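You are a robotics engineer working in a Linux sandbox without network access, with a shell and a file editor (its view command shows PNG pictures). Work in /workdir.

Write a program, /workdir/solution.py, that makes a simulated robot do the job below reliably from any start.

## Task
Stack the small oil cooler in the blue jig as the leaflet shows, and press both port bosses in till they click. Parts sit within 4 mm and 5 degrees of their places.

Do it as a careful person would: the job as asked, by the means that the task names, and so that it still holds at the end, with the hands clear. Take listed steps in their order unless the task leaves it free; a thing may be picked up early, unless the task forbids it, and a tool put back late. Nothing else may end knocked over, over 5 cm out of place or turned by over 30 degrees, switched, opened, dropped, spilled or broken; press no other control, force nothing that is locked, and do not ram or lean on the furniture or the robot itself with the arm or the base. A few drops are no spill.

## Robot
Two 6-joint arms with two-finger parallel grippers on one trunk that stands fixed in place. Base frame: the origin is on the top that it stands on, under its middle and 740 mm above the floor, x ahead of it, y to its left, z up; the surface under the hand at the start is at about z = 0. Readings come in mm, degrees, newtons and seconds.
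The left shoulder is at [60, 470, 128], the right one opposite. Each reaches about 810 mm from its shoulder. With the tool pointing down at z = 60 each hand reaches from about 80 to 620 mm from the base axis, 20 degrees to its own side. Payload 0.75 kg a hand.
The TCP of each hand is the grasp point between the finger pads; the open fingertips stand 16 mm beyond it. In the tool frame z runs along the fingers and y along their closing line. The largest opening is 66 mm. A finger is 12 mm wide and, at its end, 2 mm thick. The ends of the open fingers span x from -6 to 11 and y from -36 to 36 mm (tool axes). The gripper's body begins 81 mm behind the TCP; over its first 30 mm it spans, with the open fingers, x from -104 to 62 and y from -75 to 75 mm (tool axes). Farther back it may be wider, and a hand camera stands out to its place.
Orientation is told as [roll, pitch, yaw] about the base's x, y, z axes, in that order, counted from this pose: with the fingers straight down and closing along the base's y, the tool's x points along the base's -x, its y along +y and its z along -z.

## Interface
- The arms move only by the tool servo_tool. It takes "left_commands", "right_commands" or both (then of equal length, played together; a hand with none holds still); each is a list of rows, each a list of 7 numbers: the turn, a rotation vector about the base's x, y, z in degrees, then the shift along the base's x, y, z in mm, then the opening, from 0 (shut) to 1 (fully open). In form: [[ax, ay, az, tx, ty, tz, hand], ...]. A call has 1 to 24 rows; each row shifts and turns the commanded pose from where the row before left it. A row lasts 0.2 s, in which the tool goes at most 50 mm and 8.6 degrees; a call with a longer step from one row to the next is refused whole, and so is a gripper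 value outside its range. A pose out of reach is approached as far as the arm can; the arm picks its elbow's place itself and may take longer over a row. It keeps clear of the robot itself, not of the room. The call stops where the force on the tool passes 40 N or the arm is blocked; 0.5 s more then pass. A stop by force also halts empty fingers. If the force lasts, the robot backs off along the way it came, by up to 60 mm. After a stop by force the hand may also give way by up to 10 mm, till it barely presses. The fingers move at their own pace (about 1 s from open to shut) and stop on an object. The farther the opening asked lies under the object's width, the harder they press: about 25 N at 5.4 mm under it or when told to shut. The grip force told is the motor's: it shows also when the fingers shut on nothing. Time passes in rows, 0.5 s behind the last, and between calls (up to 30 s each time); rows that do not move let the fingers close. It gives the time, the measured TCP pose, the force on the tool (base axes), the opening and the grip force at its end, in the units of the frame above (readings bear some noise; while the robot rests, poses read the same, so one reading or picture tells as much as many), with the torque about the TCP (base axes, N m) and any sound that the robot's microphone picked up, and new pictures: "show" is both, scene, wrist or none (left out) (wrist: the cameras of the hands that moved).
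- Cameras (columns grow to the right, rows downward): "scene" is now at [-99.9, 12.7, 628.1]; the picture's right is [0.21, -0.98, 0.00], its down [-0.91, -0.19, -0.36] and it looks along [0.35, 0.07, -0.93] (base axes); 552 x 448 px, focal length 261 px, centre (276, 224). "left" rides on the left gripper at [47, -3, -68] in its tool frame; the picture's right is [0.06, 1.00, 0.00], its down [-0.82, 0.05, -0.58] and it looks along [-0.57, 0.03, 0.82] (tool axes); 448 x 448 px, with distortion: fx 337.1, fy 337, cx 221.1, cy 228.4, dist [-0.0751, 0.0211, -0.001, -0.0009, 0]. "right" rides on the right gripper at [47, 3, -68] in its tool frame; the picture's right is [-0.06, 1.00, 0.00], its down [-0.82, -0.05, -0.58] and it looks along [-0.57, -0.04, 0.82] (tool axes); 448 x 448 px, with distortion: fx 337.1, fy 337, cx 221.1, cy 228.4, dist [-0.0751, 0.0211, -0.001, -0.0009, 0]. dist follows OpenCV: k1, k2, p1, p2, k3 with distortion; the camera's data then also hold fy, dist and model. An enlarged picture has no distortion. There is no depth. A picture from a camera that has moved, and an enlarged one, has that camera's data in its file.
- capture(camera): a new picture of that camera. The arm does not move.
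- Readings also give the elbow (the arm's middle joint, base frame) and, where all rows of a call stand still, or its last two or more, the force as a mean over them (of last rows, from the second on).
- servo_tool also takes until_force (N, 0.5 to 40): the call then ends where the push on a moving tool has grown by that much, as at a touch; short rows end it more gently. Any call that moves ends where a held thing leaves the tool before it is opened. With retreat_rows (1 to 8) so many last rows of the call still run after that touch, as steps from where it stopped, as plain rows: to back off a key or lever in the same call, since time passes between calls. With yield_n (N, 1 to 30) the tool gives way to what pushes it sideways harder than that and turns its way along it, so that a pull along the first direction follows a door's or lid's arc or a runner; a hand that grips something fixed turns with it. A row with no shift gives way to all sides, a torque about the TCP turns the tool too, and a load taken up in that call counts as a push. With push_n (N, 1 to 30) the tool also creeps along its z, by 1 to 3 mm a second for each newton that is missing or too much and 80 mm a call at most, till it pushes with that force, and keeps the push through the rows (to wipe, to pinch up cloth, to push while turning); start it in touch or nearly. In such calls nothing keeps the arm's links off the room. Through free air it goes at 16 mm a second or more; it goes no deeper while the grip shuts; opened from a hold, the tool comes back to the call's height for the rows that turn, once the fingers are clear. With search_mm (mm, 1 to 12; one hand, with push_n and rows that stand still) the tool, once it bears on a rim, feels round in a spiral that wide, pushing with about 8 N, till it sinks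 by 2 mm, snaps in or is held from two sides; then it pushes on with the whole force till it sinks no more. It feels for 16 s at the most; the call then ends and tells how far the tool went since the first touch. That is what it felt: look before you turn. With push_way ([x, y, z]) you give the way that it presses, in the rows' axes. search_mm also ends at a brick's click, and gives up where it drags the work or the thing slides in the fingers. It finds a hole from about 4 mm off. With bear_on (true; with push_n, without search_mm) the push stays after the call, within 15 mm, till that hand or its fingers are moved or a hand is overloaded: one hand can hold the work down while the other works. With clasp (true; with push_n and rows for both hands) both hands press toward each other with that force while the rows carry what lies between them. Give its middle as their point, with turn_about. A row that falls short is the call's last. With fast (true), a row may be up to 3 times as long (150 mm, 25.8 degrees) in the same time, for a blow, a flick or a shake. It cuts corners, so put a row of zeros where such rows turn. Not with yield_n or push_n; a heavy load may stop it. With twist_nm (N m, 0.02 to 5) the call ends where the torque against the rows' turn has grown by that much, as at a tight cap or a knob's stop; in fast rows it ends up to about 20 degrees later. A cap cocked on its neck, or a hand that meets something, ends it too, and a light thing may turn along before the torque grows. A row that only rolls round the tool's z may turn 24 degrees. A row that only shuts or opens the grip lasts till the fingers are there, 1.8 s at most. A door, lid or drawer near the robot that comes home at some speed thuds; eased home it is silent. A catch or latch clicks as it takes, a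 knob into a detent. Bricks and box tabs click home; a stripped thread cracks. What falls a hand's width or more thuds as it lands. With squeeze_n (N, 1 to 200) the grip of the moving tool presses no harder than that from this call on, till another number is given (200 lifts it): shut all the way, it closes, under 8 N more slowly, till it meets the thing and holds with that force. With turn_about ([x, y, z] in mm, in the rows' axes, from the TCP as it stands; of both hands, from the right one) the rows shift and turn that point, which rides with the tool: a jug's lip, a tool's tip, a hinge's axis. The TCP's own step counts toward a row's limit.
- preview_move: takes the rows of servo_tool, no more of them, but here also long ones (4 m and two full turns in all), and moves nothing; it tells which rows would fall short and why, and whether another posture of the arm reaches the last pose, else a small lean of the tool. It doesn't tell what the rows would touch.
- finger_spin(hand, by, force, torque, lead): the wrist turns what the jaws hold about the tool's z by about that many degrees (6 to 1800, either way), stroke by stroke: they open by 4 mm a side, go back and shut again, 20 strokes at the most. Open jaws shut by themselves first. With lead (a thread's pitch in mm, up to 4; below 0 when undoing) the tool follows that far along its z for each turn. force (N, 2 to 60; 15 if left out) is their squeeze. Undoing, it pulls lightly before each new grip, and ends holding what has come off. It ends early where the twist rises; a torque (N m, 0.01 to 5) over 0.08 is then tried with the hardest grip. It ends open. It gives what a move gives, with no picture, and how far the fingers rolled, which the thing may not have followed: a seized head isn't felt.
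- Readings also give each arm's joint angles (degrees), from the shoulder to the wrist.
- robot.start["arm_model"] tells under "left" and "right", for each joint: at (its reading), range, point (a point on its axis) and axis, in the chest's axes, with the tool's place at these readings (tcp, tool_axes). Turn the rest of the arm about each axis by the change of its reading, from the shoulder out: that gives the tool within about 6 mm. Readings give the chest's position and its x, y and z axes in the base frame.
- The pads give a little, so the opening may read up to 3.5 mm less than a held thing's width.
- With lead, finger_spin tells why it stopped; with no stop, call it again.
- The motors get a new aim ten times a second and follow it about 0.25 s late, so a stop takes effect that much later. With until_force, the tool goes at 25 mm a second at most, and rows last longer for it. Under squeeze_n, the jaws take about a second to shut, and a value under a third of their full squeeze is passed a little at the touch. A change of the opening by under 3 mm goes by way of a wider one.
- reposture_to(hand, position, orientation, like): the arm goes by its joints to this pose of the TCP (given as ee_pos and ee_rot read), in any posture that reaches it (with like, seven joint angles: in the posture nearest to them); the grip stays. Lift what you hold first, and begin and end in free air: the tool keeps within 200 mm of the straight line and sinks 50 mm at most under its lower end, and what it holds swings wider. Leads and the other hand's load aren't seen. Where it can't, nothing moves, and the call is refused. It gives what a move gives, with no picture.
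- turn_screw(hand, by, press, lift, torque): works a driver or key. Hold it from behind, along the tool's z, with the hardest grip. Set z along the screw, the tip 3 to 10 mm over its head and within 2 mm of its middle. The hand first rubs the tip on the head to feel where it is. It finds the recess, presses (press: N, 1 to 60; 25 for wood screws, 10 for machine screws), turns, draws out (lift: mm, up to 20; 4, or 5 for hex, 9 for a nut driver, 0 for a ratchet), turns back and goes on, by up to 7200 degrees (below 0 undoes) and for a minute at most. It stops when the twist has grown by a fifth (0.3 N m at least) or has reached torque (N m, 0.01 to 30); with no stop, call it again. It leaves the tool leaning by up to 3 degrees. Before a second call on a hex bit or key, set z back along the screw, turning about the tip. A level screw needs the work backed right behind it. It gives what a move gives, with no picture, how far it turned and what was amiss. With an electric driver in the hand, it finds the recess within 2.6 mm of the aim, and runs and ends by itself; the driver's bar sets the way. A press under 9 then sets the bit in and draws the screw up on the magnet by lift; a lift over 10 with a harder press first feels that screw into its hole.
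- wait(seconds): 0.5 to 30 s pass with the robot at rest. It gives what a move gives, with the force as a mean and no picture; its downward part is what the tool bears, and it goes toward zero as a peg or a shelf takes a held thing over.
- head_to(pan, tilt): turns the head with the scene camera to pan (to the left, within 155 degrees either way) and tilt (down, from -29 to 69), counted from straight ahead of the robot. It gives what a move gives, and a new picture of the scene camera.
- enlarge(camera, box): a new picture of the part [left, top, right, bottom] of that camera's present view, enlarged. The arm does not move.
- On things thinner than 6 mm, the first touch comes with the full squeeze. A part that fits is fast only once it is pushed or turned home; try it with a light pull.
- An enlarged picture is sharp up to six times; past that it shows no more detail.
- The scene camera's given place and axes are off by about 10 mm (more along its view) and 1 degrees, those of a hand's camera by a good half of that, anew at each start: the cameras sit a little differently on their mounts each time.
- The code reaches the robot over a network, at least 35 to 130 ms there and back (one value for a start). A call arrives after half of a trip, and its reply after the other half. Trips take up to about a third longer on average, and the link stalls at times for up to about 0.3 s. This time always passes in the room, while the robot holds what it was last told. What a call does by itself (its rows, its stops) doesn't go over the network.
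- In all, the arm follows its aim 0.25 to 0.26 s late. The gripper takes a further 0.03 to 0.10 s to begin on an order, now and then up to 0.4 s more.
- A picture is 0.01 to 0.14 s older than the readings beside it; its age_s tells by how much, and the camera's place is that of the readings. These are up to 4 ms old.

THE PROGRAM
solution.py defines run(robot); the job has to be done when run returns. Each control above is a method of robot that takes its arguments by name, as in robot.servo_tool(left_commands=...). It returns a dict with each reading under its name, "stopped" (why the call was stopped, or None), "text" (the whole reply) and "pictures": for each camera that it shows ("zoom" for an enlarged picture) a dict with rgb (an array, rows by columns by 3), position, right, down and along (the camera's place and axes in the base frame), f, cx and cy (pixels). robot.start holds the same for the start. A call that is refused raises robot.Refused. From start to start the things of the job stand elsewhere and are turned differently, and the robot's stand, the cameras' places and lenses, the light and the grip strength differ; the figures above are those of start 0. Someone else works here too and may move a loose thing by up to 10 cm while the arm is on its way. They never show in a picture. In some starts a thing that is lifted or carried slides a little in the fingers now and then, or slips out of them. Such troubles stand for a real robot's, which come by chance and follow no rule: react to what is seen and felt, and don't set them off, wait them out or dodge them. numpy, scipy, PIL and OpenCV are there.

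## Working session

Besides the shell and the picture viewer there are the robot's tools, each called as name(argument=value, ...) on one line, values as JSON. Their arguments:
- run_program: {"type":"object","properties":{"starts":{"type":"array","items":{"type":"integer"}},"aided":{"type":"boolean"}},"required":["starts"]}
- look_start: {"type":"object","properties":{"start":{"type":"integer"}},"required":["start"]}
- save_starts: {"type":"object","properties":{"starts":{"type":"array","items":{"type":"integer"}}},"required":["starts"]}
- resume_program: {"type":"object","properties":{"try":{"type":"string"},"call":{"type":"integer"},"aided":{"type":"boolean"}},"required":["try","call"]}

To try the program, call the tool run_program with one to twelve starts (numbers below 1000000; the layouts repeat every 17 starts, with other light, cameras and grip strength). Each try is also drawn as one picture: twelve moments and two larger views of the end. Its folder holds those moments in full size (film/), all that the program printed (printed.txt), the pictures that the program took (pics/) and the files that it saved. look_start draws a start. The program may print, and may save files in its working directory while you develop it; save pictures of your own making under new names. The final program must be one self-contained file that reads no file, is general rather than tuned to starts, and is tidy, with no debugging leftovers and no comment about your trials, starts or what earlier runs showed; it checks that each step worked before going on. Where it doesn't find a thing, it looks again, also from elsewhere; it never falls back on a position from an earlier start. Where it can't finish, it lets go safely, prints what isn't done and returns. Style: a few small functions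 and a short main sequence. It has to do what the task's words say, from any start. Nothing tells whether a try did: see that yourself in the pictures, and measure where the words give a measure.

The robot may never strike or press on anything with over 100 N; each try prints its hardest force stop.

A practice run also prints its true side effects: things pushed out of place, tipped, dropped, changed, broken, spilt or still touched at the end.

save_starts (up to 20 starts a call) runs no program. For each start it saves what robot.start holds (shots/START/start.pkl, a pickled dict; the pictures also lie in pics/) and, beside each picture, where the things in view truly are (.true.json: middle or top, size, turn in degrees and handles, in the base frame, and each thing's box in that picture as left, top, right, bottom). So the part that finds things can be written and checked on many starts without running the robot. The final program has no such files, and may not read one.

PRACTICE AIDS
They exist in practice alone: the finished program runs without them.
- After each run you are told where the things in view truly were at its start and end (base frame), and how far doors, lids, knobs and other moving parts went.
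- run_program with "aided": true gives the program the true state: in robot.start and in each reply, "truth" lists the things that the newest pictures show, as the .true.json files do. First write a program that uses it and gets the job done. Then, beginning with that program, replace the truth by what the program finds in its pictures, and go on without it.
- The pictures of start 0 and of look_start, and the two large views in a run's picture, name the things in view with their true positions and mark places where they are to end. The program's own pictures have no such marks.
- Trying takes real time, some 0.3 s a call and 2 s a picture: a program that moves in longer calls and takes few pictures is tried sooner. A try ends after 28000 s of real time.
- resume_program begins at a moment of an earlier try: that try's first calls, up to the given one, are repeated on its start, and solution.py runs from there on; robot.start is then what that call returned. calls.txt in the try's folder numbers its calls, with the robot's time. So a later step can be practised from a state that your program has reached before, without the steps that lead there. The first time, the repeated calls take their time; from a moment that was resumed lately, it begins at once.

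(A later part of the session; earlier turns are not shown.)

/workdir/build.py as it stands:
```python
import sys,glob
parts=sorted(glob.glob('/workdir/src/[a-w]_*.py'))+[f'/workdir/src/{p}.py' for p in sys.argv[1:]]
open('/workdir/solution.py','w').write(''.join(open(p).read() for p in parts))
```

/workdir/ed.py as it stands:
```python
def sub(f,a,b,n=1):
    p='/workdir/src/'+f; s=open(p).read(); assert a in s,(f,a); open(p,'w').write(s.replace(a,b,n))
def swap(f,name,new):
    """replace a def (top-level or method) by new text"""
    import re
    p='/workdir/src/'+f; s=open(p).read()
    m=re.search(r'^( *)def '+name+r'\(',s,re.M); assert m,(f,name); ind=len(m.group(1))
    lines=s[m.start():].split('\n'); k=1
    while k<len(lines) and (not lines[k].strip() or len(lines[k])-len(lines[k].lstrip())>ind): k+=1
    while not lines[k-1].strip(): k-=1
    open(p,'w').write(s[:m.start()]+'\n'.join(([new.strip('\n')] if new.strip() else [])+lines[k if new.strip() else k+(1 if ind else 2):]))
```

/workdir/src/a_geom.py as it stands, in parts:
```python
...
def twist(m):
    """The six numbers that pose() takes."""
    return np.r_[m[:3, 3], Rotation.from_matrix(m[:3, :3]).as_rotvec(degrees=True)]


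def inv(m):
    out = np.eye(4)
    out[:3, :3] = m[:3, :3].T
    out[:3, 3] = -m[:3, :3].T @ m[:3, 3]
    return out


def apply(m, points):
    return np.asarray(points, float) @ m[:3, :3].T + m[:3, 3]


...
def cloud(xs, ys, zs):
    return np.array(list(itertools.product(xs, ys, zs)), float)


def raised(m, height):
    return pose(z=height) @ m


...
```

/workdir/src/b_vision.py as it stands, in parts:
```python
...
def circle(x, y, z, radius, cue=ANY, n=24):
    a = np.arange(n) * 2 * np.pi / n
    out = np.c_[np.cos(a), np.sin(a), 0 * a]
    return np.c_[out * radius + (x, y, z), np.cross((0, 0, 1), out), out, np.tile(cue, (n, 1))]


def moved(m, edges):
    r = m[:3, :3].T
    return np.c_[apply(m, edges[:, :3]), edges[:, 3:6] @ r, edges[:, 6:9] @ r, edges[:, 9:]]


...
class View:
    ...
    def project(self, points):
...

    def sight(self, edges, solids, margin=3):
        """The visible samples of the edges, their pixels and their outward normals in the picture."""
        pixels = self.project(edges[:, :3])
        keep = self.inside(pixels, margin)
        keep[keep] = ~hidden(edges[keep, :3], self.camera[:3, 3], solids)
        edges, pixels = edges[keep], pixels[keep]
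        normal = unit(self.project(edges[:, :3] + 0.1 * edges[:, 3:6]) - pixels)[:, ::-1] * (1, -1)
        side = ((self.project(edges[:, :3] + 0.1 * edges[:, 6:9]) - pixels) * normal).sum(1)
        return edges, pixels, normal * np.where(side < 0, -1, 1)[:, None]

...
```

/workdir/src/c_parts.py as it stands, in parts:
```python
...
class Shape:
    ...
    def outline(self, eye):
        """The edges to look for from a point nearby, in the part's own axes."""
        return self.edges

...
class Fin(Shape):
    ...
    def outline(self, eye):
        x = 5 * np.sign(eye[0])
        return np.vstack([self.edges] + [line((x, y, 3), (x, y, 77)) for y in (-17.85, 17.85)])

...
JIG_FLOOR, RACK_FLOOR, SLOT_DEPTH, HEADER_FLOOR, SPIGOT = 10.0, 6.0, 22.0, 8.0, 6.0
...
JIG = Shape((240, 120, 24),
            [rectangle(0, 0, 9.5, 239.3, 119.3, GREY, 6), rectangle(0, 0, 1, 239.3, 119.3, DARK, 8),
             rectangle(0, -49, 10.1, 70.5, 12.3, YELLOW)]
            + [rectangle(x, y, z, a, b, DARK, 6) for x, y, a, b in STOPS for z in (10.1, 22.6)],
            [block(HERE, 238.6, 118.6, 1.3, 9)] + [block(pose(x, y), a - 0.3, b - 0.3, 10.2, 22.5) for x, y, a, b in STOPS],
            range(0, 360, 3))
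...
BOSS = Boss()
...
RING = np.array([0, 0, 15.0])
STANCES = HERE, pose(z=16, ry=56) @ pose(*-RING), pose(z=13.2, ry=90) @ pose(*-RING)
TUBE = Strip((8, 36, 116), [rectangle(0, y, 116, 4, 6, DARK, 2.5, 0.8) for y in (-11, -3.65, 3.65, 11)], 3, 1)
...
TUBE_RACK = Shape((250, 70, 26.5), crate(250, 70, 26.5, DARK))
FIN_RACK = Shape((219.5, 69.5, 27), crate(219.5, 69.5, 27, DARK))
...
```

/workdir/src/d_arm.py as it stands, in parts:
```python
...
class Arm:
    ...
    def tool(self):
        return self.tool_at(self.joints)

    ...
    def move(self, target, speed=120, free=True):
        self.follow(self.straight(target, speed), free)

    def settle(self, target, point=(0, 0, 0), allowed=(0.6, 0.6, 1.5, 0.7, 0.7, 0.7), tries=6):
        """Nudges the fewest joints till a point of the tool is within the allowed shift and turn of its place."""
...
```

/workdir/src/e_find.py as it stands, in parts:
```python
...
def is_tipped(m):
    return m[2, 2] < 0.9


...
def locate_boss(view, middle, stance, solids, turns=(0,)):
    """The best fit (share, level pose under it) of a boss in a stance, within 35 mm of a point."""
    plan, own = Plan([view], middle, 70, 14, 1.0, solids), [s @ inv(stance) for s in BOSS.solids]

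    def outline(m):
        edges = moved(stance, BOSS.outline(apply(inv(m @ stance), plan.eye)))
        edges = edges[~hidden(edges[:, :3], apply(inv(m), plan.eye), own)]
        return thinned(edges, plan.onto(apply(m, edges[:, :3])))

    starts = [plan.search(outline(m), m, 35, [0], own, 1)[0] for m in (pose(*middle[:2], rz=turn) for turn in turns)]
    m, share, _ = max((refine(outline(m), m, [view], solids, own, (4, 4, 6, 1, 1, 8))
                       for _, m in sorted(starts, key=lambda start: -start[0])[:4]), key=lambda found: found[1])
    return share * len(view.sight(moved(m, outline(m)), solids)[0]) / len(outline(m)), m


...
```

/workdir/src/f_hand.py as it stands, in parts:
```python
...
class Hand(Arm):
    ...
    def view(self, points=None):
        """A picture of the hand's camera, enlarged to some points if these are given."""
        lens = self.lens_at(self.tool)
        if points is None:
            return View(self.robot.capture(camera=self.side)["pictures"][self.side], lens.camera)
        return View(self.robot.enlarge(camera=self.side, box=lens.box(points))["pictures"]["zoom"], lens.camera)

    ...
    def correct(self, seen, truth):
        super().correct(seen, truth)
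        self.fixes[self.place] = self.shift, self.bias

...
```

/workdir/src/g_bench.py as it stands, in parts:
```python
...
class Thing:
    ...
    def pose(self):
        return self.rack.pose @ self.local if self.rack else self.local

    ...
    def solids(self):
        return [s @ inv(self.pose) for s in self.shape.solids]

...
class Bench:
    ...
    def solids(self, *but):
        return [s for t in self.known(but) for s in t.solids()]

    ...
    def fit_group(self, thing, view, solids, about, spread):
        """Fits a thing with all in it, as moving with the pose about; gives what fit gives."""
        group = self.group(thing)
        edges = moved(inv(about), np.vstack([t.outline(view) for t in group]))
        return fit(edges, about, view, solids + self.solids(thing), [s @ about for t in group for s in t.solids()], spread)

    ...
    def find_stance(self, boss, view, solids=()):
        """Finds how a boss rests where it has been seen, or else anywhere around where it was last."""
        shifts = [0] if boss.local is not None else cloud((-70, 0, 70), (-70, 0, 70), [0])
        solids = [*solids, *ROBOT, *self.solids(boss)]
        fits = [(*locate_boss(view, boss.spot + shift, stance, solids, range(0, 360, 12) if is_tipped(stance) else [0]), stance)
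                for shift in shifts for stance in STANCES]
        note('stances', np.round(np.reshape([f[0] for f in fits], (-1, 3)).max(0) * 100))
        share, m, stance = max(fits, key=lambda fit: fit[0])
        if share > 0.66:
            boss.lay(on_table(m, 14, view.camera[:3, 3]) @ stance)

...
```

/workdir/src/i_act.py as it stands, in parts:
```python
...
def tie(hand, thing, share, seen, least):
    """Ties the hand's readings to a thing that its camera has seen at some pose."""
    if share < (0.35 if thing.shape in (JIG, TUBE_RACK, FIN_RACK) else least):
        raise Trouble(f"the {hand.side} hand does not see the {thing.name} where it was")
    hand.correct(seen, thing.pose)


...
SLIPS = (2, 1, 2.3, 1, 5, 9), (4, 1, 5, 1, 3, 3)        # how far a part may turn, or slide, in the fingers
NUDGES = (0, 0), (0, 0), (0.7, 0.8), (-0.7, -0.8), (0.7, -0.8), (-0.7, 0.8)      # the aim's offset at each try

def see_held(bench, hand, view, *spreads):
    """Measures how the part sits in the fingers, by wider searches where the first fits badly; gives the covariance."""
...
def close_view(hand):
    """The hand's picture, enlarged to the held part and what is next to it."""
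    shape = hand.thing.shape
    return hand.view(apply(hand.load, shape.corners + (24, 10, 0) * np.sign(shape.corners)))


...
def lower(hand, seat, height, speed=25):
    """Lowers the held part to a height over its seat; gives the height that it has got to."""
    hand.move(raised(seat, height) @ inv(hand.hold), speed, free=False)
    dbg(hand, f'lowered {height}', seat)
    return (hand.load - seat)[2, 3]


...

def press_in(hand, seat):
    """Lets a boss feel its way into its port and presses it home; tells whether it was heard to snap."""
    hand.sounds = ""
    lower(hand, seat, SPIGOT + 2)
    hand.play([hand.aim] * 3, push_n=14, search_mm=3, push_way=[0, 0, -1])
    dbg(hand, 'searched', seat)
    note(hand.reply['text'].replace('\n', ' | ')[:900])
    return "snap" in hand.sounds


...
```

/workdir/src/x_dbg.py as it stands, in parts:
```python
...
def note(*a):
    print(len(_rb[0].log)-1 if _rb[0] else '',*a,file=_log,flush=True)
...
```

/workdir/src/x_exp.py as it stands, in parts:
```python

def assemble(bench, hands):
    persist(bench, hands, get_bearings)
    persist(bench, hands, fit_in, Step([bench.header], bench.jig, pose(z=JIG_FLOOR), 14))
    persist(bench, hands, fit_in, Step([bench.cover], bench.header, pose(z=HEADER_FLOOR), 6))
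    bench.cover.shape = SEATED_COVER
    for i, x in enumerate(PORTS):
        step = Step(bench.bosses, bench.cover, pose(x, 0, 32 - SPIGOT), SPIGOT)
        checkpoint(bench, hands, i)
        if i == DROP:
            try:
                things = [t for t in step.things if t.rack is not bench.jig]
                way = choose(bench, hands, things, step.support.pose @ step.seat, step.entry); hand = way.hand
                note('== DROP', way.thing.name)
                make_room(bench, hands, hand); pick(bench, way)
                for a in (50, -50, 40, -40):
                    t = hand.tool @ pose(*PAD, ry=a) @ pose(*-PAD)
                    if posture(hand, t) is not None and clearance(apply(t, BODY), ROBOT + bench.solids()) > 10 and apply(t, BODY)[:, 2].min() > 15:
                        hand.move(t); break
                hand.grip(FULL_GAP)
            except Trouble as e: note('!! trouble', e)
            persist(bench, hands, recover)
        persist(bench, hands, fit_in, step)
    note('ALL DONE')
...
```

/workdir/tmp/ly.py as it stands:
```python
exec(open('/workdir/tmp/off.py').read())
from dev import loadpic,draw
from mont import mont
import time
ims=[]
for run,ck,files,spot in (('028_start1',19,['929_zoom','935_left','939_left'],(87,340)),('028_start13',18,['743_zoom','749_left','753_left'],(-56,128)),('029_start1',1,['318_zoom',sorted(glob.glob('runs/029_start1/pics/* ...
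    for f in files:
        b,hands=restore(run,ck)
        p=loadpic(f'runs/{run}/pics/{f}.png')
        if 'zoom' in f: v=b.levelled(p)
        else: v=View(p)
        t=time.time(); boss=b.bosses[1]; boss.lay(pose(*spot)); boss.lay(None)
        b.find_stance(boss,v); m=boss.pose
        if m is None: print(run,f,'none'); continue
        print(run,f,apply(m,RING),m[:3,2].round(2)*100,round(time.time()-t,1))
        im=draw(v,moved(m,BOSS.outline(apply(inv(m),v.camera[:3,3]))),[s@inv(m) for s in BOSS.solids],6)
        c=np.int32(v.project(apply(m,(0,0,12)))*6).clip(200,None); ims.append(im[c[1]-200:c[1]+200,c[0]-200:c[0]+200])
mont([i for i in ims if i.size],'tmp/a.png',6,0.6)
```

View /workdir/tmp/a.png

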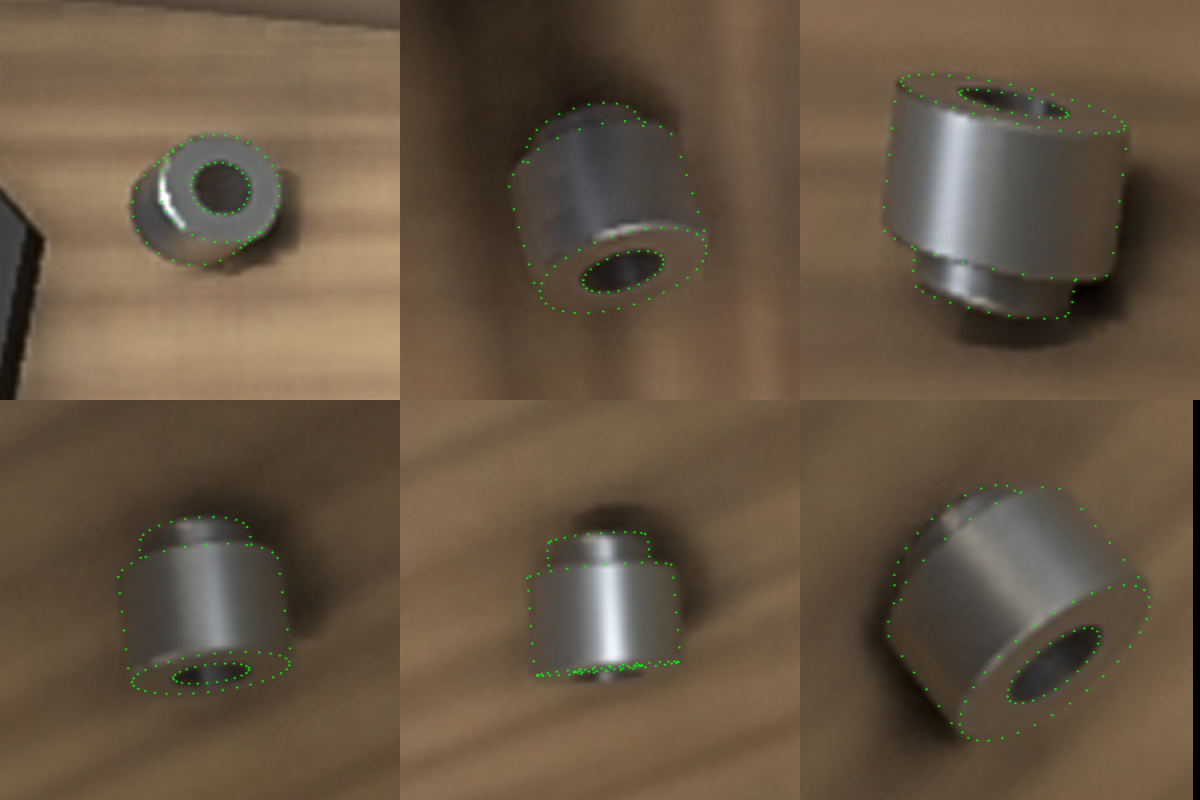

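```bash
cd /workdir; cat > tmp/e.py <<'EOF'
from ed import *
sub('c_parts.py','''pose(z=16, ry=56)''','''pose(z=16.5, ry=47)''')
sub('b_vision.py','''    def sight(self, edges''','''    def tint(self, points):
        """How far from grey the picture is at most of some points."""
        light, a, b = cv2.remap(self.lab, self.project(points).astype("f4")[None], None, cv2.INTER_LINEAR)[0].T
        return np.median(np.hypot(a, b) / (light + 32))

    def sight(self, edges''')
sub('e_find.py','''    return share * len(view.sight(moved(m, outline(m)), solids)[0]) / len(outline(m)), m
''','''    inside, around = apply(m @ stance, RING + cloud(*[(-5, 0, 5)] * 3)), apply(m, circle(0, 0, 14, 26)[:, :3])
    seen = len(view.sight(moved(m, outline(m)), solids)[0]) / len(outline(m))
    note('    tint', round(share * 100), round(view.tint(inside) / view.tint(around) * 100)) if share > .5 else 0
    return share * seen * (1 if view.tint(inside) < 0.7 * view.tint(around) else 0.6), m
''')
sub('g_bench.py','''        if share > 0.66:
            boss''','''        if share > 0.56:
            boss''')
sub('i_act.py','''(0.35 if thing.shape in (JIG, TUBE_RACK, FIN_RACK) else least)''','''(0.35 if thing.shape in (JIG, TUBE_RACK, FIN_RACK) or is_tipped(thing.pose) else least)''')
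EOF
PYTHONPATH=. python3 tmp/e.py; sed -i 's/^ims=\[\]/ims=[]\ndef note(*a): print(*a[1:],end=" | ")/' tmp/ly.py; python3 tmp/ly.py
```

```text
51 290 | 66 8 | 69 9 | 81 8 | [66. 69. 81.] | 028_start1 929_zoom [ 67.82 333.14  13.2 ] [-96.  27.   0.] 2.0
55 3 | 81 4 | 51 3 | 57 6 | 82 4 | [51. 57. 82.] | 028_start1 935_left [ 71.68 307.54  13.2 ] [-98.  22.   0.] 2.0
50 47 | 57 6 | 71 4 | [47. 57. 71.] | 028_start1 939_left [ 89.55 312.31  13.2 ] [-97.  23.   0.] 1.9
68 873 | 60 101 | 50 160 | 64 17 | 69 14 | 81 18 | 50 75 | 58 56 | [64. 69. 81.] | 028_start13 743_zoom [-67.6  156.22  13.2 ] [-20.  98.   0.] 1.9
55 30 | 61 43 | 69 110 | [48. 55. 61.] | 028_start13 749_left [-70.93 134.09  13.2 ] [-23.  97.   0.] 2.0
61 112 | 58 51 | 61 33 | 77 53 | 58 104 | 50 104 | 68 103 | [58. 61. 77.] | 028_start13 753_left [-80.15 115.75  13.2 ] [-23.  97.   0.] 2.2
74 13 | 89 13 | 64 15 | [74. 89. 64.] | 029_start1 318_zoom [ 90.1  329.45  16.5 ] [  4. -73.  68.] 2.1
65 17 | 65 17 | 70 9 | 56 8 | [41. 65. 46.] | 029_start1 310_left [101.4  304.99  16.5 ] [ 14. -72.  68.] 2.0
77 16 | [39. 77. 44.] | 029_start16 663_zoom [364.89 279.87  16.5 ] [ 69. -25.  68.] 2.0
62 16 | 55 15 | 52 99 | [39. 62. 55.] | 029_start16 667_left [367.73 274.83  16.5 ] [ 68. -27.  68.] 2.0
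55 97 | 55 14 | 58 14 | 59 98 | 52 108 | [39. 55. 58.] | 029_start16 671_left [367.13 270.63  13.2 ] [-44. -90.   0.] 1.9
69 27 | [41. 69. 41.] | 029_start16 675_left [364.76 271.94  16.5 ] [ 67. -29.  68.] 1.8
```

View /workdir/tmp/a.png

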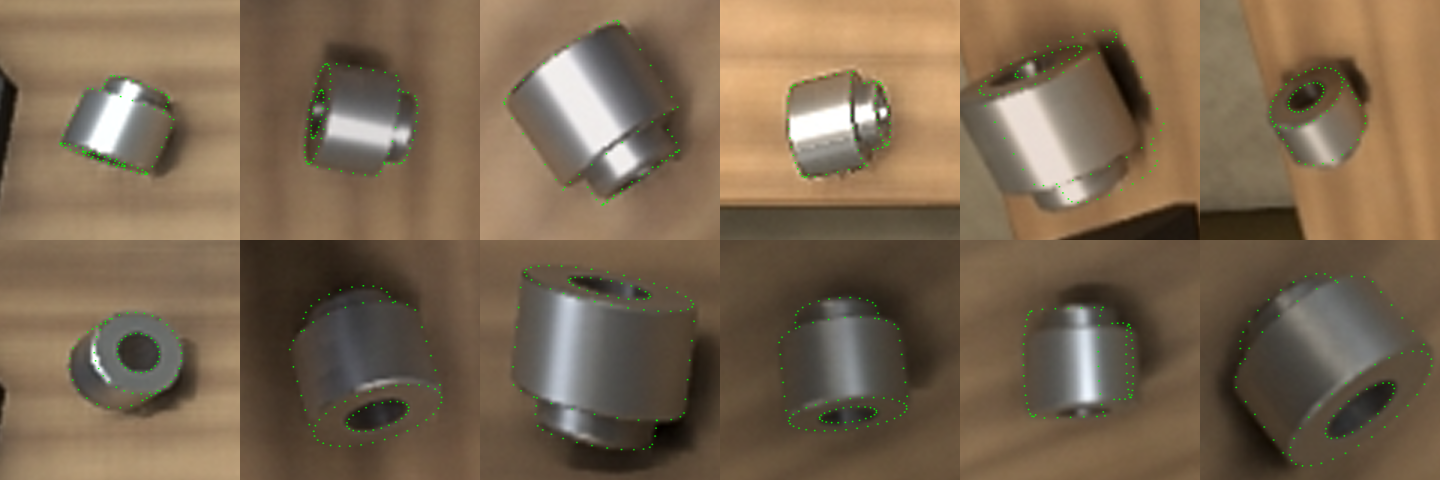

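```bash
cd /workdir; cat > tmp/e.py <<'EOF'
from ed import *
sub('e_find.py','''    note('    tint', round(share * 100), round(view.tint(inside) / view.tint(around) * 100)) if share > .5 else 0
''','')
swap('i_act.py','press_in','''
def press_in(hand, seat):
    """Tries a boss lightly on its port, and presses it home if it enters; tells whether it was heard to snap."""
    hand.sounds = ""
    for height in (0, -5, -9, -13):
        if lower(hand, seat, height) > SPIGOT - 2 or "snap" in hand.sounds:
            break
    return "snap" in hand.sounds
''')
sub('i_act.py','''NUDGES = (0, 0), (0, 0), (0.7, 0.8), (-0.7, -0.8), (0.7, -0.8), (-0.7, 0.8) ''','''NUDGES = 2 * ((0, 0), (0, 0), (0.7, 0.8), (-0.7, -0.8), (0.7, -0.8), (-0.7, 0.8)) ''')
EOF
PYTHONPATH=. python3 tmp/e.py; cat >> src/x_exp.py <<'EOF'

_press_in, _done, rng, _B = press_in, set(), np.random.default_rng(), []
def peek(bench, hand):
    keep = hand.hold, hand.shift, hand.bias, dict(hand.fixes)
    view = close_view(hand)
    see_held(bench, hand, view, (1.5, 0.5, 1.5, 0.5, 3, 0.5))
    load = hand.load
    seen, share, _ = bench.fit_group(bench.cover, hand.view(), hand.solids() + [s @ inv(load) for s in BOSS.solids], load, (1.5, 1.5, 1.5, .4, .4, .4))
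    hand.correct(seen, load); load = hand.load
    hand.hold, hand.shift, hand.bias, hand.fixes = keep
    return load, share
def press_in(hand, seat):
    bench = _B[0]
    if hand.thing not in _done:
        _done.add(hand.thing)
        note('PECKS', hand.side, hand.joints, 'toolx', hand.tool[:3, 0])
        for k in range(9):
            s = seat @ pose(*rng.normal(0, 0.6, 2)); hand.sounds = ''
            t = raised(s, SPIGOT + 3) @ inv(hand.hold)
            hand.move(t, 25); hand.settle(t, hand.hold[:3, 3], (0.6, 0.6, 1.2, 1, 1, 3), 2)
            a = twist(inv(seat) @ hand.load)
            hand.move(raised(s, 2.5) @ inv(hand.hold), 25, free=False)
            b = twist(inv(seat) @ hand.load); f = hand.reply[hand.side + '_wrist_force']
            c, share = peek(bench, hand); c = twist(inv(seat) @ c); w = []
            if b[2] > 4.8 and 'snap' not in hand.sounds:
                for d in ((1.2, 0), (0, 1.2), (-1.2, 0), (0, -1.2)):
                    hand.move(raised(s @ pose(*d), 2.5) @ inv(hand.hold), 25, free=False); w.append(twist(inv(seat) @ hand.load)[:3])
                    if w[-1][2] < 4.8: break
            note('PECK', twist(inv(seat) @ s)[:2], a[:3], b[[0, 1, 2, 4]], f, 'seen', c[[0, 1, 2, 4]], round(share, 2), *w, hand.sounds)
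            if 'snap' in hand.sounds: break
            hand.move(raised(s, SPIGOT + 5) @ inv(hand.hold), 25, free=False)
    ok = 'snap' in hand.sounds or _press_in(hand, seat)
    if ok:
        c, share = peek(bench, hand); note('SEATED', twist(inv(seat) @ hand.load), twist(inv(seat) @ c), share)
    return ok
EOF
sed -i 's/^def assemble(bench, hands):/def assemble(bench, hands):\n    _B.append(bench)/; s/for a in (50, -50, 40, -40):/for a in (75, -75, 60, -60, 50, -50, 40, -40):/' src/x_exp.py; python3 build.py x_exp x_dbg
```

```text
(no output)
```

run_program(starts=[16,1,7,13])

```text
start 16: the program ran to its end; ended at 383 s after 277 calls; force stops 0; side effects: none; picture: runs/030_start16/film.png
truly, at the start (base frame, mm): lower tank middle [77.0, 314.0, 15.0], turned -45.0 degrees; flat tube middle [237.0, 316.0, 64.0], turned -95.0 degrees; flat tube middle [234.0, 286.0, 64.0], turned -95.0 degrees; flat tube middle [231.0, 256.0, 64.0], turned -95.0 degrees; flat tube middle [229.0, 226.0, 64.0], turned -95.0 degrees; flat tube middle [226.0, 196.0, 64.0], turned -95.0 degrees; flat tube middle [223.0, 166.0, 64.0], turned -95.0 degrees; side plate middle [239.0, 344.0, 64.0], turned -95.0 degrees; side plate middle [220.0, 134.0, 64.0], turned -95.0 degrees; fin strip middle [304.0, -136.0, 46.0], turned -106.0 degrees; fin strip middle [295.0, -165.0, 46.0], turned -106.0 degrees; fin strip middle [287.0, -194.0, 46.0], turned -106.0 degrees; fin strip middle [278.0, -223.0, 46.0], turned -106.0 degrees; fin strip middle [270.0, -251.0, 46.0], turned -106.0 degrees; fin strip middle [261.0, -280.0, 46.0], turned -106.0 degrees; fin strip middle [253.0, -309.0, 46.0], turned -106.0 degrees
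truly, at the end (base frame, mm): lower tank middle [77.0, 314.0, 15.0], turned -45.0 degrees; flat tube middle [237.0, 316.0, 64.0], turned -95.0 degrees; flat tube middle [234.0, 286.0, 64.0], turned -95.0 degrees; flat tube middle [231.0, 256.0, 64.0], turned -95.0 degrees; flat tube middle [229.0, 226.0, 64.0], turned -95.0 degrees; flat tube middle [226.0, 196.0, 64.0], turned -95.0 degrees; flat tube middle [223.0, 166.0, 64.0], turned -95.0 degrees; side plate middle [239.0, 344.0, 64.0], turned -95.0 degrees; side plate middle [220.0, 134.0, 64.0], turned -95.0 degrees; fin strip middle [304.0, -136.0, 46.0], turned -106.0 degrees; fin strip middle [295.0, -165.0, 46.0], turned -106.0 degrees; fin strip middle [287.0, -194.0, 46.0], turned -106.0 degrees; fin strip middle [278.0, -223.0, 46.0], turned -106.0 degrees; fin strip middle [270.0, -251.0, 46.0], turned -106.0 degrees; fin strip middle [261.0, -280.0, 46.0], turned -106.0 degrees; fin strip middle [253.0, -309.0, 46.0], turned -106.0 degrees

start 1: the program ran to its end; ended at 644 s after 463 calls; force stops 0; side effects: none; picture: runs/030_start1/film.png
truly, at the start (base frame, mm): lower tank middle [185.0, 330.0, 15.0], turned 83.0 degrees; flat tube middle [315.0, 312.0, 64.0], turned -97.0 degrees; flat tube middle [311.0, 282.0, 64.0], turned -97.0 degrees; flat tube middle [308.0, 252.0, 64.0], turned -97.0 degrees; flat tube middle [304.0, 223.0, 64.0], turned -97.0 degrees; flat tube middle [301.0, 193.0, 64.0], turned -97.0 degrees; flat tube middle [298.0, 163.0, 64.0], turned -97.0 degrees; side plate middle [318.0, 340.0, 64.0], turned -97.0 degrees; side plate middle [294.0, 131.0, 64.0], turned -97.0 degrees; fin strip middle [312.0, -209.0, 46.0], turned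 -92.0 degrees; fin strip middle [311.0, -239.0, 46.0], turned -92.0 degrees; fin strip middle [310.0, -269.0, 46.0], turned -92.0 degrees; fin strip middle [308.0, -299.0, 46.0], turned -92.0 degrees; fin strip middle [307.0, -329.0, 46.0], turned -92.0 degrees; fin strip middle [306.0, -359.0, 46.0], turned -92.0 degrees; fin strip middle [305.0, -389.0, 46.0], turned -92.0 degrees
truly, at the end (base frame, mm): lower tank middle [185.0, 330.0, 15.0], turned 83.0 degrees; flat tube middle [315.0, 312.0, 64.0], turned -97.0 degrees; flat tube middle [311.0, 282.0, 64.0], turned -97.0 degrees; flat tube middle [308.0, 252.0, 64.0], turned -97.0 degrees; flat tube middle [304.0, 223.0, 64.0], turned -97.0 degrees; flat tube middle [301.0, 193.0, 64.0], turned -97.0 degrees; flat tube middle [298.0, 163.0, 64.0], turned -97.0 degrees; side plate middle [318.0, 340.0, 64.0], turned -97.0 degrees; side plate middle [294.0, 131.0, 64.0], turned -97.0 degrees; fin strip middle [312.0, -209.0, 46.0], turned -92.0 degrees; fin strip middle [311.0, -239.0, 46.0], turned -92.0 degrees; fin strip middle [310.0, -269.0, 46.0], turned -92.0 degrees; fin strip middle [308.0, -299.0, 46.0], turned -92.0 degrees; fin strip middle [307.0, -329.0, 46.0], turned -92.0 degrees; fin strip middle [306.0, -359.0, 46.0], turned -92.0 degrees; fin strip middle [305.0, -389.0, 46.0], turned -92.0 degrees

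start 7: the program ran to its end; ended at 618 s after 434 calls; force stops 0; side effects: none; picture: runs/030_start7/film.png
truly, at the start (base frame, mm): lower tank middle [16.0, 249.0, 15.0], turned -105.0 degrees; flat tube middle [241.0, 416.0, 64.0], turned -85.0 degrees; flat tube middle [244.0, 386.0, 64.0], turned -85.0 degrees; flat tube middle [247.0, 356.0, 64.0], turned -85.0 degrees; flat tube middle [250.0, 326.0, 64.0], turned -85.0 degrees; flat tube middle [253.0, 296.0, 64.0], turned -85.0 degrees; flat tube middle [255.0, 266.0, 64.0], turned -85.0 degrees; side plate middle [238.0, 447.0, 64.0], turned -85.0 degrees; side plate middle [258.0, 234.0, 64.0], turned -85.0 degrees; fin strip middle [299.0, -74.0, 46.0], turned -98.0 degrees; fin strip middle [294.0, -103.0, 46.0], turned -98.0 degrees; fin strip middle [290.0, -133.0, 46.0], turned -98.0 degrees; fin strip middle [286.0, -163.0, 46.0], turned -98.0 degrees; fin strip middle [282.0, -192.0, 46.0], turned -98.0 degrees; fin strip middle [277.0, -222.0, 46.0], turned -98.0 degrees; fin strip middle [273.0, -252.0, 46.0], turned -98.0 degrees
truly, at the end (base frame, mm): lower tank middle [16.0, 249.0, 15.0], turned -105.0 degrees; flat tube middle [241.0, 416.0, 64.0], turned -85.0 degrees; flat tube middle [244.0, 386.0, 64.0], turned -85.0 degrees; flat tube middle [247.0, 356.0, 64.0], turned -85.0 degrees; flat tube middle [250.0, 326.0, 64.0], turned -85.0 degrees; flat tube middle [253.0, 296.0, 64.0], turned -85.0 degrees; flat tube middle [255.0, 266.0, 64.0], turned -85.0 degrees; side plate middle [238.0, 447.0, 64.0], turned -85.0 degrees; side plate middle [258.0, 234.0, 64.0], turned -85.0 degrees; fin strip middle [299.0, -74.0, 46.0], turned -98.0 degrees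; fin strip middle [294.0, -103.0, 46.0], turned -98.0 degrees; fin strip middle [290.0, -133.0, 46.0], turned -98.0 degrees; fin strip middle [286.0, -163.0, 46.0], turned -98.0 degrees; fin strip middle [282.0, -192.0, 46.0], turned -98.0 degrees; fin strip middle [277.0, -222.0, 46.0], turned -98.0 degrees; fin strip middle [273.0, -252.0, 46.0], turned -98.0 degrees
Not finished: the left hand does not see the boss 2 where it was. Not in place: lower tank, boss 2, tube 1, tube 2, tube 3, tube 4, tube 5, tube 6, side plate 1, side plate 2, fin strip 1, fin strip 2, fin strip 3, fin strip 4, fin strip 5, fin strip 6, fin strip 7.

start 13: the program ran to its end; ended at 288 s after 190 calls; force stops 0; side effects: none; picture: runs/030_start13/film.png
truly, at the start (base frame, mm): lower tank middle [47.0, 171.0, 15.0], turned -78.0 degrees; flat tube middle [174.0, 221.0, 64.0], turned -60.0 degrees; flat tube middle [189.0, 195.0, 64.0], turned -60.0 degrees; flat tube middle [204.0, 169.0, 64.0], turned -60.0 degrees; flat tube middle [219.0, 143.0, 64.0], turned -60.0 degrees; flat tube middle [234.0, 117.0, 64.0], turned -60.0 degrees; flat tube middle [249.0, 91.0, 64.0], turned -60.0 degrees; side plate middle [160.0, 245.0, 64.0], turned -60.0 degrees; side plate middle [265.0, 63.0, 64.0], turned -60.0 degrees; fin strip middle [225.0, -254.0, 46.0], turned -85.0 degrees; fin strip middle [227.0, -284.0, 46.0], turned -85.0 degrees; fin strip middle [230.0, -313.0, 46.0], turned -85.0 degrees; fin strip middle [232.0, -343.0, 46.0], turned -85.0 degrees; fin strip middle [235.0, -373.0, 46.0], turned -85.0 degrees; fin strip middle [237.0, -403.0, 46.0], turned -85.0 degrees; fin strip middle [240.0, -433.0, 46.0], turned -85.0 degrees
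truly, at the end (base frame, mm): lower tank middle [47.0, 171.0, 15.0], turned -78.0 degrees; flat tube middle [174.0, 221.0, 64.0], turned -60.0 degrees; flat tube middle [189.0, 195.0, 64.0], turned -60.0 degrees; flat tube middle [204.0, 169.0, 64.0], turned -60.0 degrees; flat tube middle [219.0, 143.0, 64.0], turned -60.0 degrees; flat tube middle [234.0, 117.0, 64.0], turned -60.0 degrees; flat tube middle [249.0, 91.0, 64.0], turned -60.0 degrees; side plate middle [160.0, 245.0, 64.0], turned -60.0 degrees; side plate middle [265.0, 63.0, 64.0], turned -60.0 degrees; fin strip middle [225.0, -254.0, 46.0], turned -85.0 degrees; fin strip middle [227.0, -284.0, 46.0], turned -85.0 degrees; fin strip middle [230.0, -313.0, 46.0], turned -85.0 degrees; fin strip middle [232.0, -343.0, 46.0], turned -85.0 degrees; fin strip middle [235.0, -373.0, 46.0], turned -85.0 degrees; fin strip middle [237.0, -403.0, 46.0], turned -85.0 degrees; fin strip middle [240.0, -433.0, 46.0], turned -85.0 degrees
 File "solution.py", line 1642, in assemble
    way = choose(bench, hands, things, step.support.pose @ step.seat, step.entry); hand = way.hand
                                                                                          ^^^^^^^^
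AttributeError: 'NoneType' object has no attribute 'hand'
```

```bash
cd /workdir; for s in 16 1 7 13; do echo START $s; grep -E "PECK|SEATED|==|!! tr|stances|recovered|placed|ALL" runs/030_start$s/log.txt | awk '/== boss/{p=1} p' | sed 's/  */ /g; s/\[ /[/g; s/ \]/]/g' | cut -c1-230; done
```

```text
START 16
93 == boss 1 left 10.0 [0. 0. 17.] 0 200 68.00077636297911
123 PECKS left [79.9 41.1 55.3 -1.5 72.2 7.7] toolx [-0.3 0.9 -0.2]
133 PECK [0.3 0.5] [0.3 1.9 10.6] [1.1 -0.4 7.1 -0.4] [1.9, -5.8, 4.1] seen [1.5 -0.3 6.4 -0.6] 0.78 [2.1 -0.9 10.] [1.6 -0.7 7.1] [-1.8 -0.3 6.2] [0.7 -0.9 7.5] 
144 PECK [1.3 -0.3] [0.7 -0.5 9.5] [2.3 -0.9 6.9 -0.4] [0.8, -5.2, 11.6] seen [2.1 -0.6 6.4 -0.6] 0.8 [1.9 -0.7 7.2] [2.4 -0.2 7.] [2. -0.3 7.] [2. -0.5 6.8] 
153 PECK [-0.8 -0.3] [0.6 -0.6 12.5] [-1.7 0. 5.5 -0.1] [-0.3, 5.3, -0.3] seen [-1.5 -0.2 4.8 -0.4] 0.9 [-0.1 -0.3 5.6] [-1.1 -0.3 2.6] 
163 PECK [-0.2 -0.5] [1.2 -0.4 10.5] [1.5 -1. 7.1 -0.6] [-0.9, 5.5, 1.3] seen [1.3 -0.5 6.6 -0.8] 0.8 [2.1 -1.2 7.1] [0.7 -0.9 7.6] [-0.9 -0.6 2.5] 
170 PECK [0.4 -0.4] [0.6 -0.9 8.5] [1.7 -0.7 5. -0.3] [0.5, -2.5, 1.4] seen [2.1 -0.6 4.1 -0.6] 0.59 [1.8 -0.4 4.7] 
176 PECK [0.2 0.2] [0.2 0.5 9.9] [0.3 -0.6 3. 0.] [-0.1, -4.9, 2.4] seen [0.4 -0.5 2.4 0.3] 0.83 
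182 PECK [-0.4 0.4] [-0.5 0.8 8.9] [-0.4 -1.1 4.7 -0.1] [-0.3, -4.2, 1.5] seen [-0.2 -0.9 3.9 0.3] 0.7 
188 PECK [-0.6 -1.] [-0.7 -1.1 8.4] [0.4 -1.3 4.4 -0.4] [1.3, -1.6, 0.7] seen [1.1 -0.9 4. -0.1] 0.56 
195 PECK [0.1 0.6] [0.1 0.2 9.] [0.4 -0.8 2.5 -0.1] [-0.6, 5.9, -0.5] seen [0.5 -0.7 2.2 0.2] 0.86 
199 SEATED [1. -0.8 1.7 -0. -0.3 -0.2] [1.4 -0.6 0.9 -0. -0.2 -0.2] 0.8874081929125727
204 boss 1 placed 1 [1.9 -0.6 0. 0. 0.1 -0.]
206 == DROP boss 2
229 stances [41. 74. 45.]
229 recovered [array([83.4, 299.4, 135.6]), array([352.2, 286.2, -24.3])]
231 == boss 2 left -10.0 [0. 0. 17.] 0 200 86.00077636297911
257 PECKS left [76.6 38.3 61.1 1.2 90.6 4.] toolx [-0.3 0.9 0.2]
263 PECK [0.2 -0.7] [-0.3 -1.1 8.7] [-1.4 -0.6 2.1 0.2] [-0.2, 0.6, 1.5] seen [-0.7 -0.1 1.6 -0.6] 0.93 snap
265 SEATED [-1.4 -0.6 2.1 -0.1 0.2 -0.1] [-0.7 -0.1 1.6 -0.1 -0.6 -0.1] 0.9290426436482718
270 boss 2 placed 1 [1. -1. -0. 0. 0. -0.]
270 ALL DONE
START 1
104 == boss 1 left -0.0 [0. 0. 17.] 0 180 68.0
134 PECKS left [79.1 39. 58.9 0. 79.3 -9.2] toolx [-0. 1. -0.]
143 PECK [0.3 0.] [-0.2 -0.5 8.2] [2.1 0. 7.8 -0.5] [1.4, -5.1, 9.1] seen [2.6 0.2 7.7 -1.7] 0.7 [5.1 0.9 7.8] [3.3 1. 7.2] [3. 1. 7.1] [0.2 0.4 7.] 
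152 PECK [0.8 0.4] [0.9 0.9 8.2] [2.8 1.2 7. -0.7] [1.1, -5.8, 5.5] seen [4. 1. 7.2 -4.6] 0.79 [2.9 1.3 7.2] [3.3 1. 7.] [2.6 1. 6.9] [1.1 0.6 7.2] 
163 PECK [0.2 -0.2] [0.5 -0.3 11.] [-0. 0.7 6.7 -0.3] [1.2, -4.3, 10.8] seen [2.3 0.5 6.9 -4.4] 0.55 [-0.1 0.6 6.9] [0.3 0.7 6.6] [-0.4 0.5 5.9] [-0.6 -0. 6.3] 
172 PECK [0.8 0.6] [0.3 0.9 7.9] [0.6 0.5 6.5 -0.6] [0.4, -7.5, 7.0] seen [2.4 0.5 6.7 -6.2] 0.69 [1.1 0.9 6.6] [0.4 1. 6.7] [-1. 0.6 6.3] [-1.5 0.7 5.8] 
183 PECK [-0.3 -0.2] [0. 0.9 7.2] [0.7 0.9 6.1 -0.5] [-1.0, 3.6, 4.3] seen [3.2 0.4 6.7 -6.2] 0.54 [1.4 0.2 6.6] [2. 0.3 6.5] [2.1 0.6 6.8] [2.2 0.3 6.7] 
194 PECK [-0.8 0.6] [0.2 0.8 9.1] [0.4 0.9 6.2 -0.5] [-0.1, 4.0, 4.1] seen [3. 0.4 6.7 -6.2] 0.55 [-0.2 0.7 6.9] [1.2 0.9 6.3] [-0.6 0.7 5.9] [-1.2 0.5 5.9] 
205 PECK [0.4 0.1] [0.5 0.3 9.6] [1. 0.6 5.9 -0.1] [0.5, -1.5, 9.6] seen [2.7 -0.1 6.3 -6.3] 0.69 [1.3 0.6 6.2] [1.5 0.7 6.] [0.1 -0.3 6.2] [0.2 -0.5 6.2] 
212 PECK [-0.8 0.3] [-1.1 -0.2 8.1] [-2.3 -0.1 3.8 0.3] [0.6, -4.2, 6.3] seen [-1.3 -0.4 4.3 -3.7] 0.92 
221 PECK [-0.3 -0.2] [-0.5 0.1 9.9] [-0.8 0.1 6.2 -0.2] [-0.4, 1.6, 1.7] seen [2.4 -0.2 6.8 -6.3] 0.58 [0.6 -0.2 7.7] [0.1 -0.3 6.4] [-0. -0.2 6.2] [-1.2 -0.8 6.6] 
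231 !! trouble the left arm does not reach
254 stances [85. 74. 56.]
255 stances [87. 65. 59.]
255 recovered [array([168.6, 337.1, 84.5]), array([193.6, 179.5, -0.2]), array([87.9, 352.2, -0.6])]
257 == boss 1 left -0.0 [0. 0. 17.] 0 180 68.0
314 SEATED [-0.6 -0.3 2.6 0. -0.2 0.] [-0.3 -0. 2.1 0. -0.5 0.] 0.9251579168289329
319 boss 1 placed 1 [-0.2 -0.7 -0. 0. -0. 0.]
321 == DROP boss 2
347 stances [35. 88. 41.]
347 recovered [array([168.6, 337.1, 84.4]), array([85.8, 342.2, -62.7])]
349 == boss 2 left 10.0 [0. 0. 17.] 0 200 86.0
375 PECKS left [77.9 12.7 103. -3. 49.7 11.3] toolx [-0.4 0.9 -0.2]
381 PECK [-0.3 0.3] [-0. 1.3 8.3] [-1.5 0.4 2.7 0.3] [-0.3, -0.7, 0.6] seen [-1.3 0.9 1.3 0.4] 0.85 
392 PECK [1.4 -1.4] [0.5 -0.3 8.3] [3.2 0.1 6.6 -0.5] [1.3, -0.5, 8.9] seen [4.5 0.4 5.8 -0.3] 0.77 [3.9 -0.4 6.8] [3.8 -0.5 6.6] [3.2 -0.5 6.5] [2.8 -0.8 6.5] 
400 PECK [-0.5 0.2] [-0.6 -0.3 8.3] [0.1 0.8 5.5 -0.4] [-1.0, -0.8, 1.6] seen [0.5 1.3 4.2 -1.] 0.62 [-0.1 0.4 3.6] 
411 PECK [1.1 0.4] [0.7 0.4 8.5] [4.4 0.2 6.5 -0.6] [-0.6, -1.2, 7.8] seen [4.5 0.3 5.2 -1.2] 0.73 [4.8 0.2 6.4] [4.8 0.2 6.5] [4.5 0.2 6.4] [4.2 0.2 6.4] 
420 PECK [1.1 -1.4] [1. -1.2 8.2] [3.8 -1.2 6.5 -0.6] [0.2, -1.6, 4.5] seen [4.5 -0.8 4.9 -1.2] 0.75 [3.9 -1.3 6.5] [3.9 -1.4 6.4] [4.4 -1.4 6.4] [4.3 -1.5 6.5] 
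426 PECK [-0.3 0.9] [-0.2 0.8 9.6] [0.3 0.7 2.4 0.1] [0.5, -2.4, 0.9] seen [0.7 1. 1. -0.6] 0.85 
433 PECK [-0.3 0.4] [0.3 -0.5 9.3] [-0.3 -0.1 3.3 -0.] [0.8, -1.3, 0.0] seen [0.2 0.4 1.7 -0.6] 0.85 
440 PECK [0.2 -0.4] [0.1 -0.7 9.1] [0.3 -0.1 4.2 -0.2] [-0.4, 1.5, 0.0] seen [0.8 0.5 2.8 -0.9] 0.75 
447 PECK [-0.4 0.5] [-0.5 1. 9.8] [0.2 1.2 2.1 -0.1] [-0.1, -1.9, 1.8] seen [0.7 1.4 0.6 -0.8] 0.85 
451 SEATED [0.2 0.8 1. -0.1 -0.6 0.3] [0.7 1.3 -1. -0.2 -0.7 0.2] 0.8415938788675075
456 boss 2 placed 1 [0.1 0. 0. -0. 0. 0.]
456 ALL DONE
START 7
104 == boss 1 left -0.0 [0. 0. 17.] 0 220 68.0
130 PECKS left [75.7 27.7 77.5 2.5 74.7 25.1] toolx [-0.6 0.8 -0.]
138 PECK [0.6 0.8] [0.3 0.9 10.] [1.4 0.9 7.7 -0.3] [0.3, -0.9, 8.5] seen [3.2 0.8 6.4 -0.6] 0.55 [1.7 0.7 7.7] [2. 0.6 7.6] [2.1 0.4 7.6] [1.8 0.2 7.8] 
149 PECK [0.6 0.3] [0.3 0.7 9.3] [1. 0.1 7.3 -0.5] [0.7, -1.8, 10.2] seen [2.3 -0.4 7.4 -1.1] 0.51 [3.2 -0.9 7.3] [3. -0.8 7.] [1. -0.9 6.4] [1. -0.9 6.6] 
158 PECK [0.5 -0.7] [0.4 -0.4 9.] [1.2 -0.8 6.4 -0.2] [0.0, 0.1, 7.7] seen [3.6 -0.3 5.2 -4.5] 0.55 [1.3 -1. 6.5] [1.5 -0.9 6.4] [1.4 -0.8 6.5] [1.4 -0.9 6.5] 
168 PECK [-0.1 -0.1] [0.5 -0.3 9.1] [0.3 -0.4 6.3 -0.2] [0.9, -3.7, 10.2] seen [2.7 -0.6 6.1 -4.4] 0.48 [0.8 -0.6 6.5] [1. -0.7 6.4] [0.5 -0.8 6.3] [0.4 -0.9 6.5] 
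179 PECK [0.4 -0.7] [0.1 -0.5 8.7] [1.3 -0.3 6.6 -0.5] [0.4, -3.1, 10.6] seen [3.1 -0.6 6.8 -5.1] 0.55 [2.5 -0.9 6.5] [2.9 -1. 6.4] [2.8 -1.2 6.2] [2.9 -1.5 6.6] 
186 PECK [-1. -0.8] [-0.6 -1.1 9.] [-1.9 -0.5 3.3 0.2] [-0.7, 3.2, -0.8] seen [-0.2 -0.5 3.4 -4.5] 0.82 
195 PECK [0.3 0.2] [0. 0. 9.6] [-0.3 0.4 6.1 0.] [-0.7, 0.1, 8.0] seen [1.4 0.6 5.8 -4.6] 0.73 [1.1 -0.2 6.3] [1. -0.1 6.] [-0.6 -0.3 5.4] [-0.5 -0.3 5.8] 
206 PECK [-0.3 1.2] [-1.8 0.3 9.4] [-0.5 0.8 5.9 -0.2] [-1.5, -1.1, 5.0] seen [0.2 0.8 6.2 -3.7] 0.83 [0.4 0.3 6.1] [0.7 0.1 5.8] [-0.1 -0.4 5.5] [-0.2 -0.5 5.8] 
216 PECK [-0.2 0.7] [-0. 0.4 8.] [0.3 0.1 5.8 -0.3] [-0.6, 0.3, 4.3] seen [2. -0.1 5.9 -4.8] 0.59 [2.5 -0.9 6.4] [2.4 -0.7 6.1] [1.6 -0.9 5.9] [0.8 -0.9 5.9] 
228 SEATED [-0.2 0.2 1.7 -0.2 -0.1 -0.1] [-0.1 0.2 1. -0.2 -0.3 -0.2] 0.922689178439019
233 boss 1 placed 1 [0.5 0.3 0. -0. 0. 0.]
237 == DROP boss 2
260 stances [12. 18. 26.]
265 stances [59. 45. 69.]
265 recovered [array([8.5, 254.7, 75.5]), array([73.1, 35.8, 3.4])]
286 == aside left boss 2 90.0 [0. 0. 17.] 0 [73.1 35.8 13.2 -19. 88.2 -12.3] [-35. 125. 13.2 0. 90. 0.]
290 !! trouble the left hand does not see the boss 2 where it was
299 stances [10. 17. 24.]
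304 stances [54. 42. 68.]
304 recovered [array([8.5, 254.7, 75.5]), array([73.2, 35.6, 5.2])]
320 == aside left boss 2 90.0 [0. 0. 17.] 0 [73.2 35.6 13.2 -20.8 87.7 -10.5] [-35. 125. 13.2 0. 90. 0.]
324 !! trouble the left hand does not see the boss 2 where it was
333 stances [11. 18. 26.]
338 stances [58. 43. 66.]
338 recovered [array([8.5, 254.8, 75.5]), array([73.3, 35.4, 5.2])]
354 == aside left boss 2 90.0 [0. 0. 17.] 0 [73.3 35.4 13.2 -20.8 87.7 -10.5] [-35. 125. 13.2 0. 90. 0.]
358 !! trouble the left hand does not see the boss 2 where it was
367 stances [10. 17. 26.]
372 stances [54. 43. 65.]
372 recovered [array([8.5, 254.7, 75.5]), array([73.3, 35.5, 5.3])]
388 == aside left boss 2 90.0 [0. 0. 17.] 0 [73.3 35.5 13.2 -20.8 87.7 -10.4] [-35. 125. 13.2 0. 90. 0.]
392 !! trouble the left hand does not see the boss 2 where it was
401 stances [10. 17. 25.]
406 stances [55. 43. 68.]
406 recovered [array([8.5, 254.7, 75.5]), array([73.3, 35.2, 4.2])]
422 == aside left boss 2 90.0 [0. 0. 17.] 0 [73.3 35.2 13.2 -19.8 88. -11.5] [-35. 125. 13.2 0. 90. 0.]
426 !! trouble the left hand does not see the boss 2 where it was
START 13
107 == boss 2 left 10.0 [0. 0. 17.] 0 180 68.0
123 !! trouble the left arm did not get there: stopped in row 10 (left hand): the held thing left the tool; the commanded pose is now the measured one
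132 stances [89. 79. 61.]
133 stances [39. 41. 80.]
133 recovered [array([57.1, 182. , 102.]), array([-5.4, 302.2, -0.3]), array([-59.1, 121.8, -112.7])]
135 == boss 1 left 10.0 [0. 0. 17.] 0 180 68.0
166 PECKS left [84.8 41.1 55.4 -1.1 72.4 -6.9] toolx [-0. 1. -0.2]
174 PECK [0.3 0.8] [0.8 1.1 10.1] [0.3 0.4 5.3 -0.2] [0.4, -3.2, 2.8] seen [1.3 0.4 5.3 -0.3] 0.53 [0.9 0.9 7.] [0.2 0.4 3.3] 
183 PECK [-1.2 -0.5] [-1.7 -0.3 8.5] [-0.6 -0.1 5. -0.2] [0.6, -0.6, 0.0] seen [-0.5 -0.4 4.9 -0.3] 0.81 [-0.8 -0.5 5.6] [-1.3 -0.3 2.2] snap
185 SEATED [-1.3 -0.3 2.2 -0.1 -0.1 0.] [-1. -0.2 1.5 -0.1 -0.6 0.1] 0.9151246302306436
190 boss 1 placed 1 [-0.1 -0. 0. -0. -0. -0.]
```

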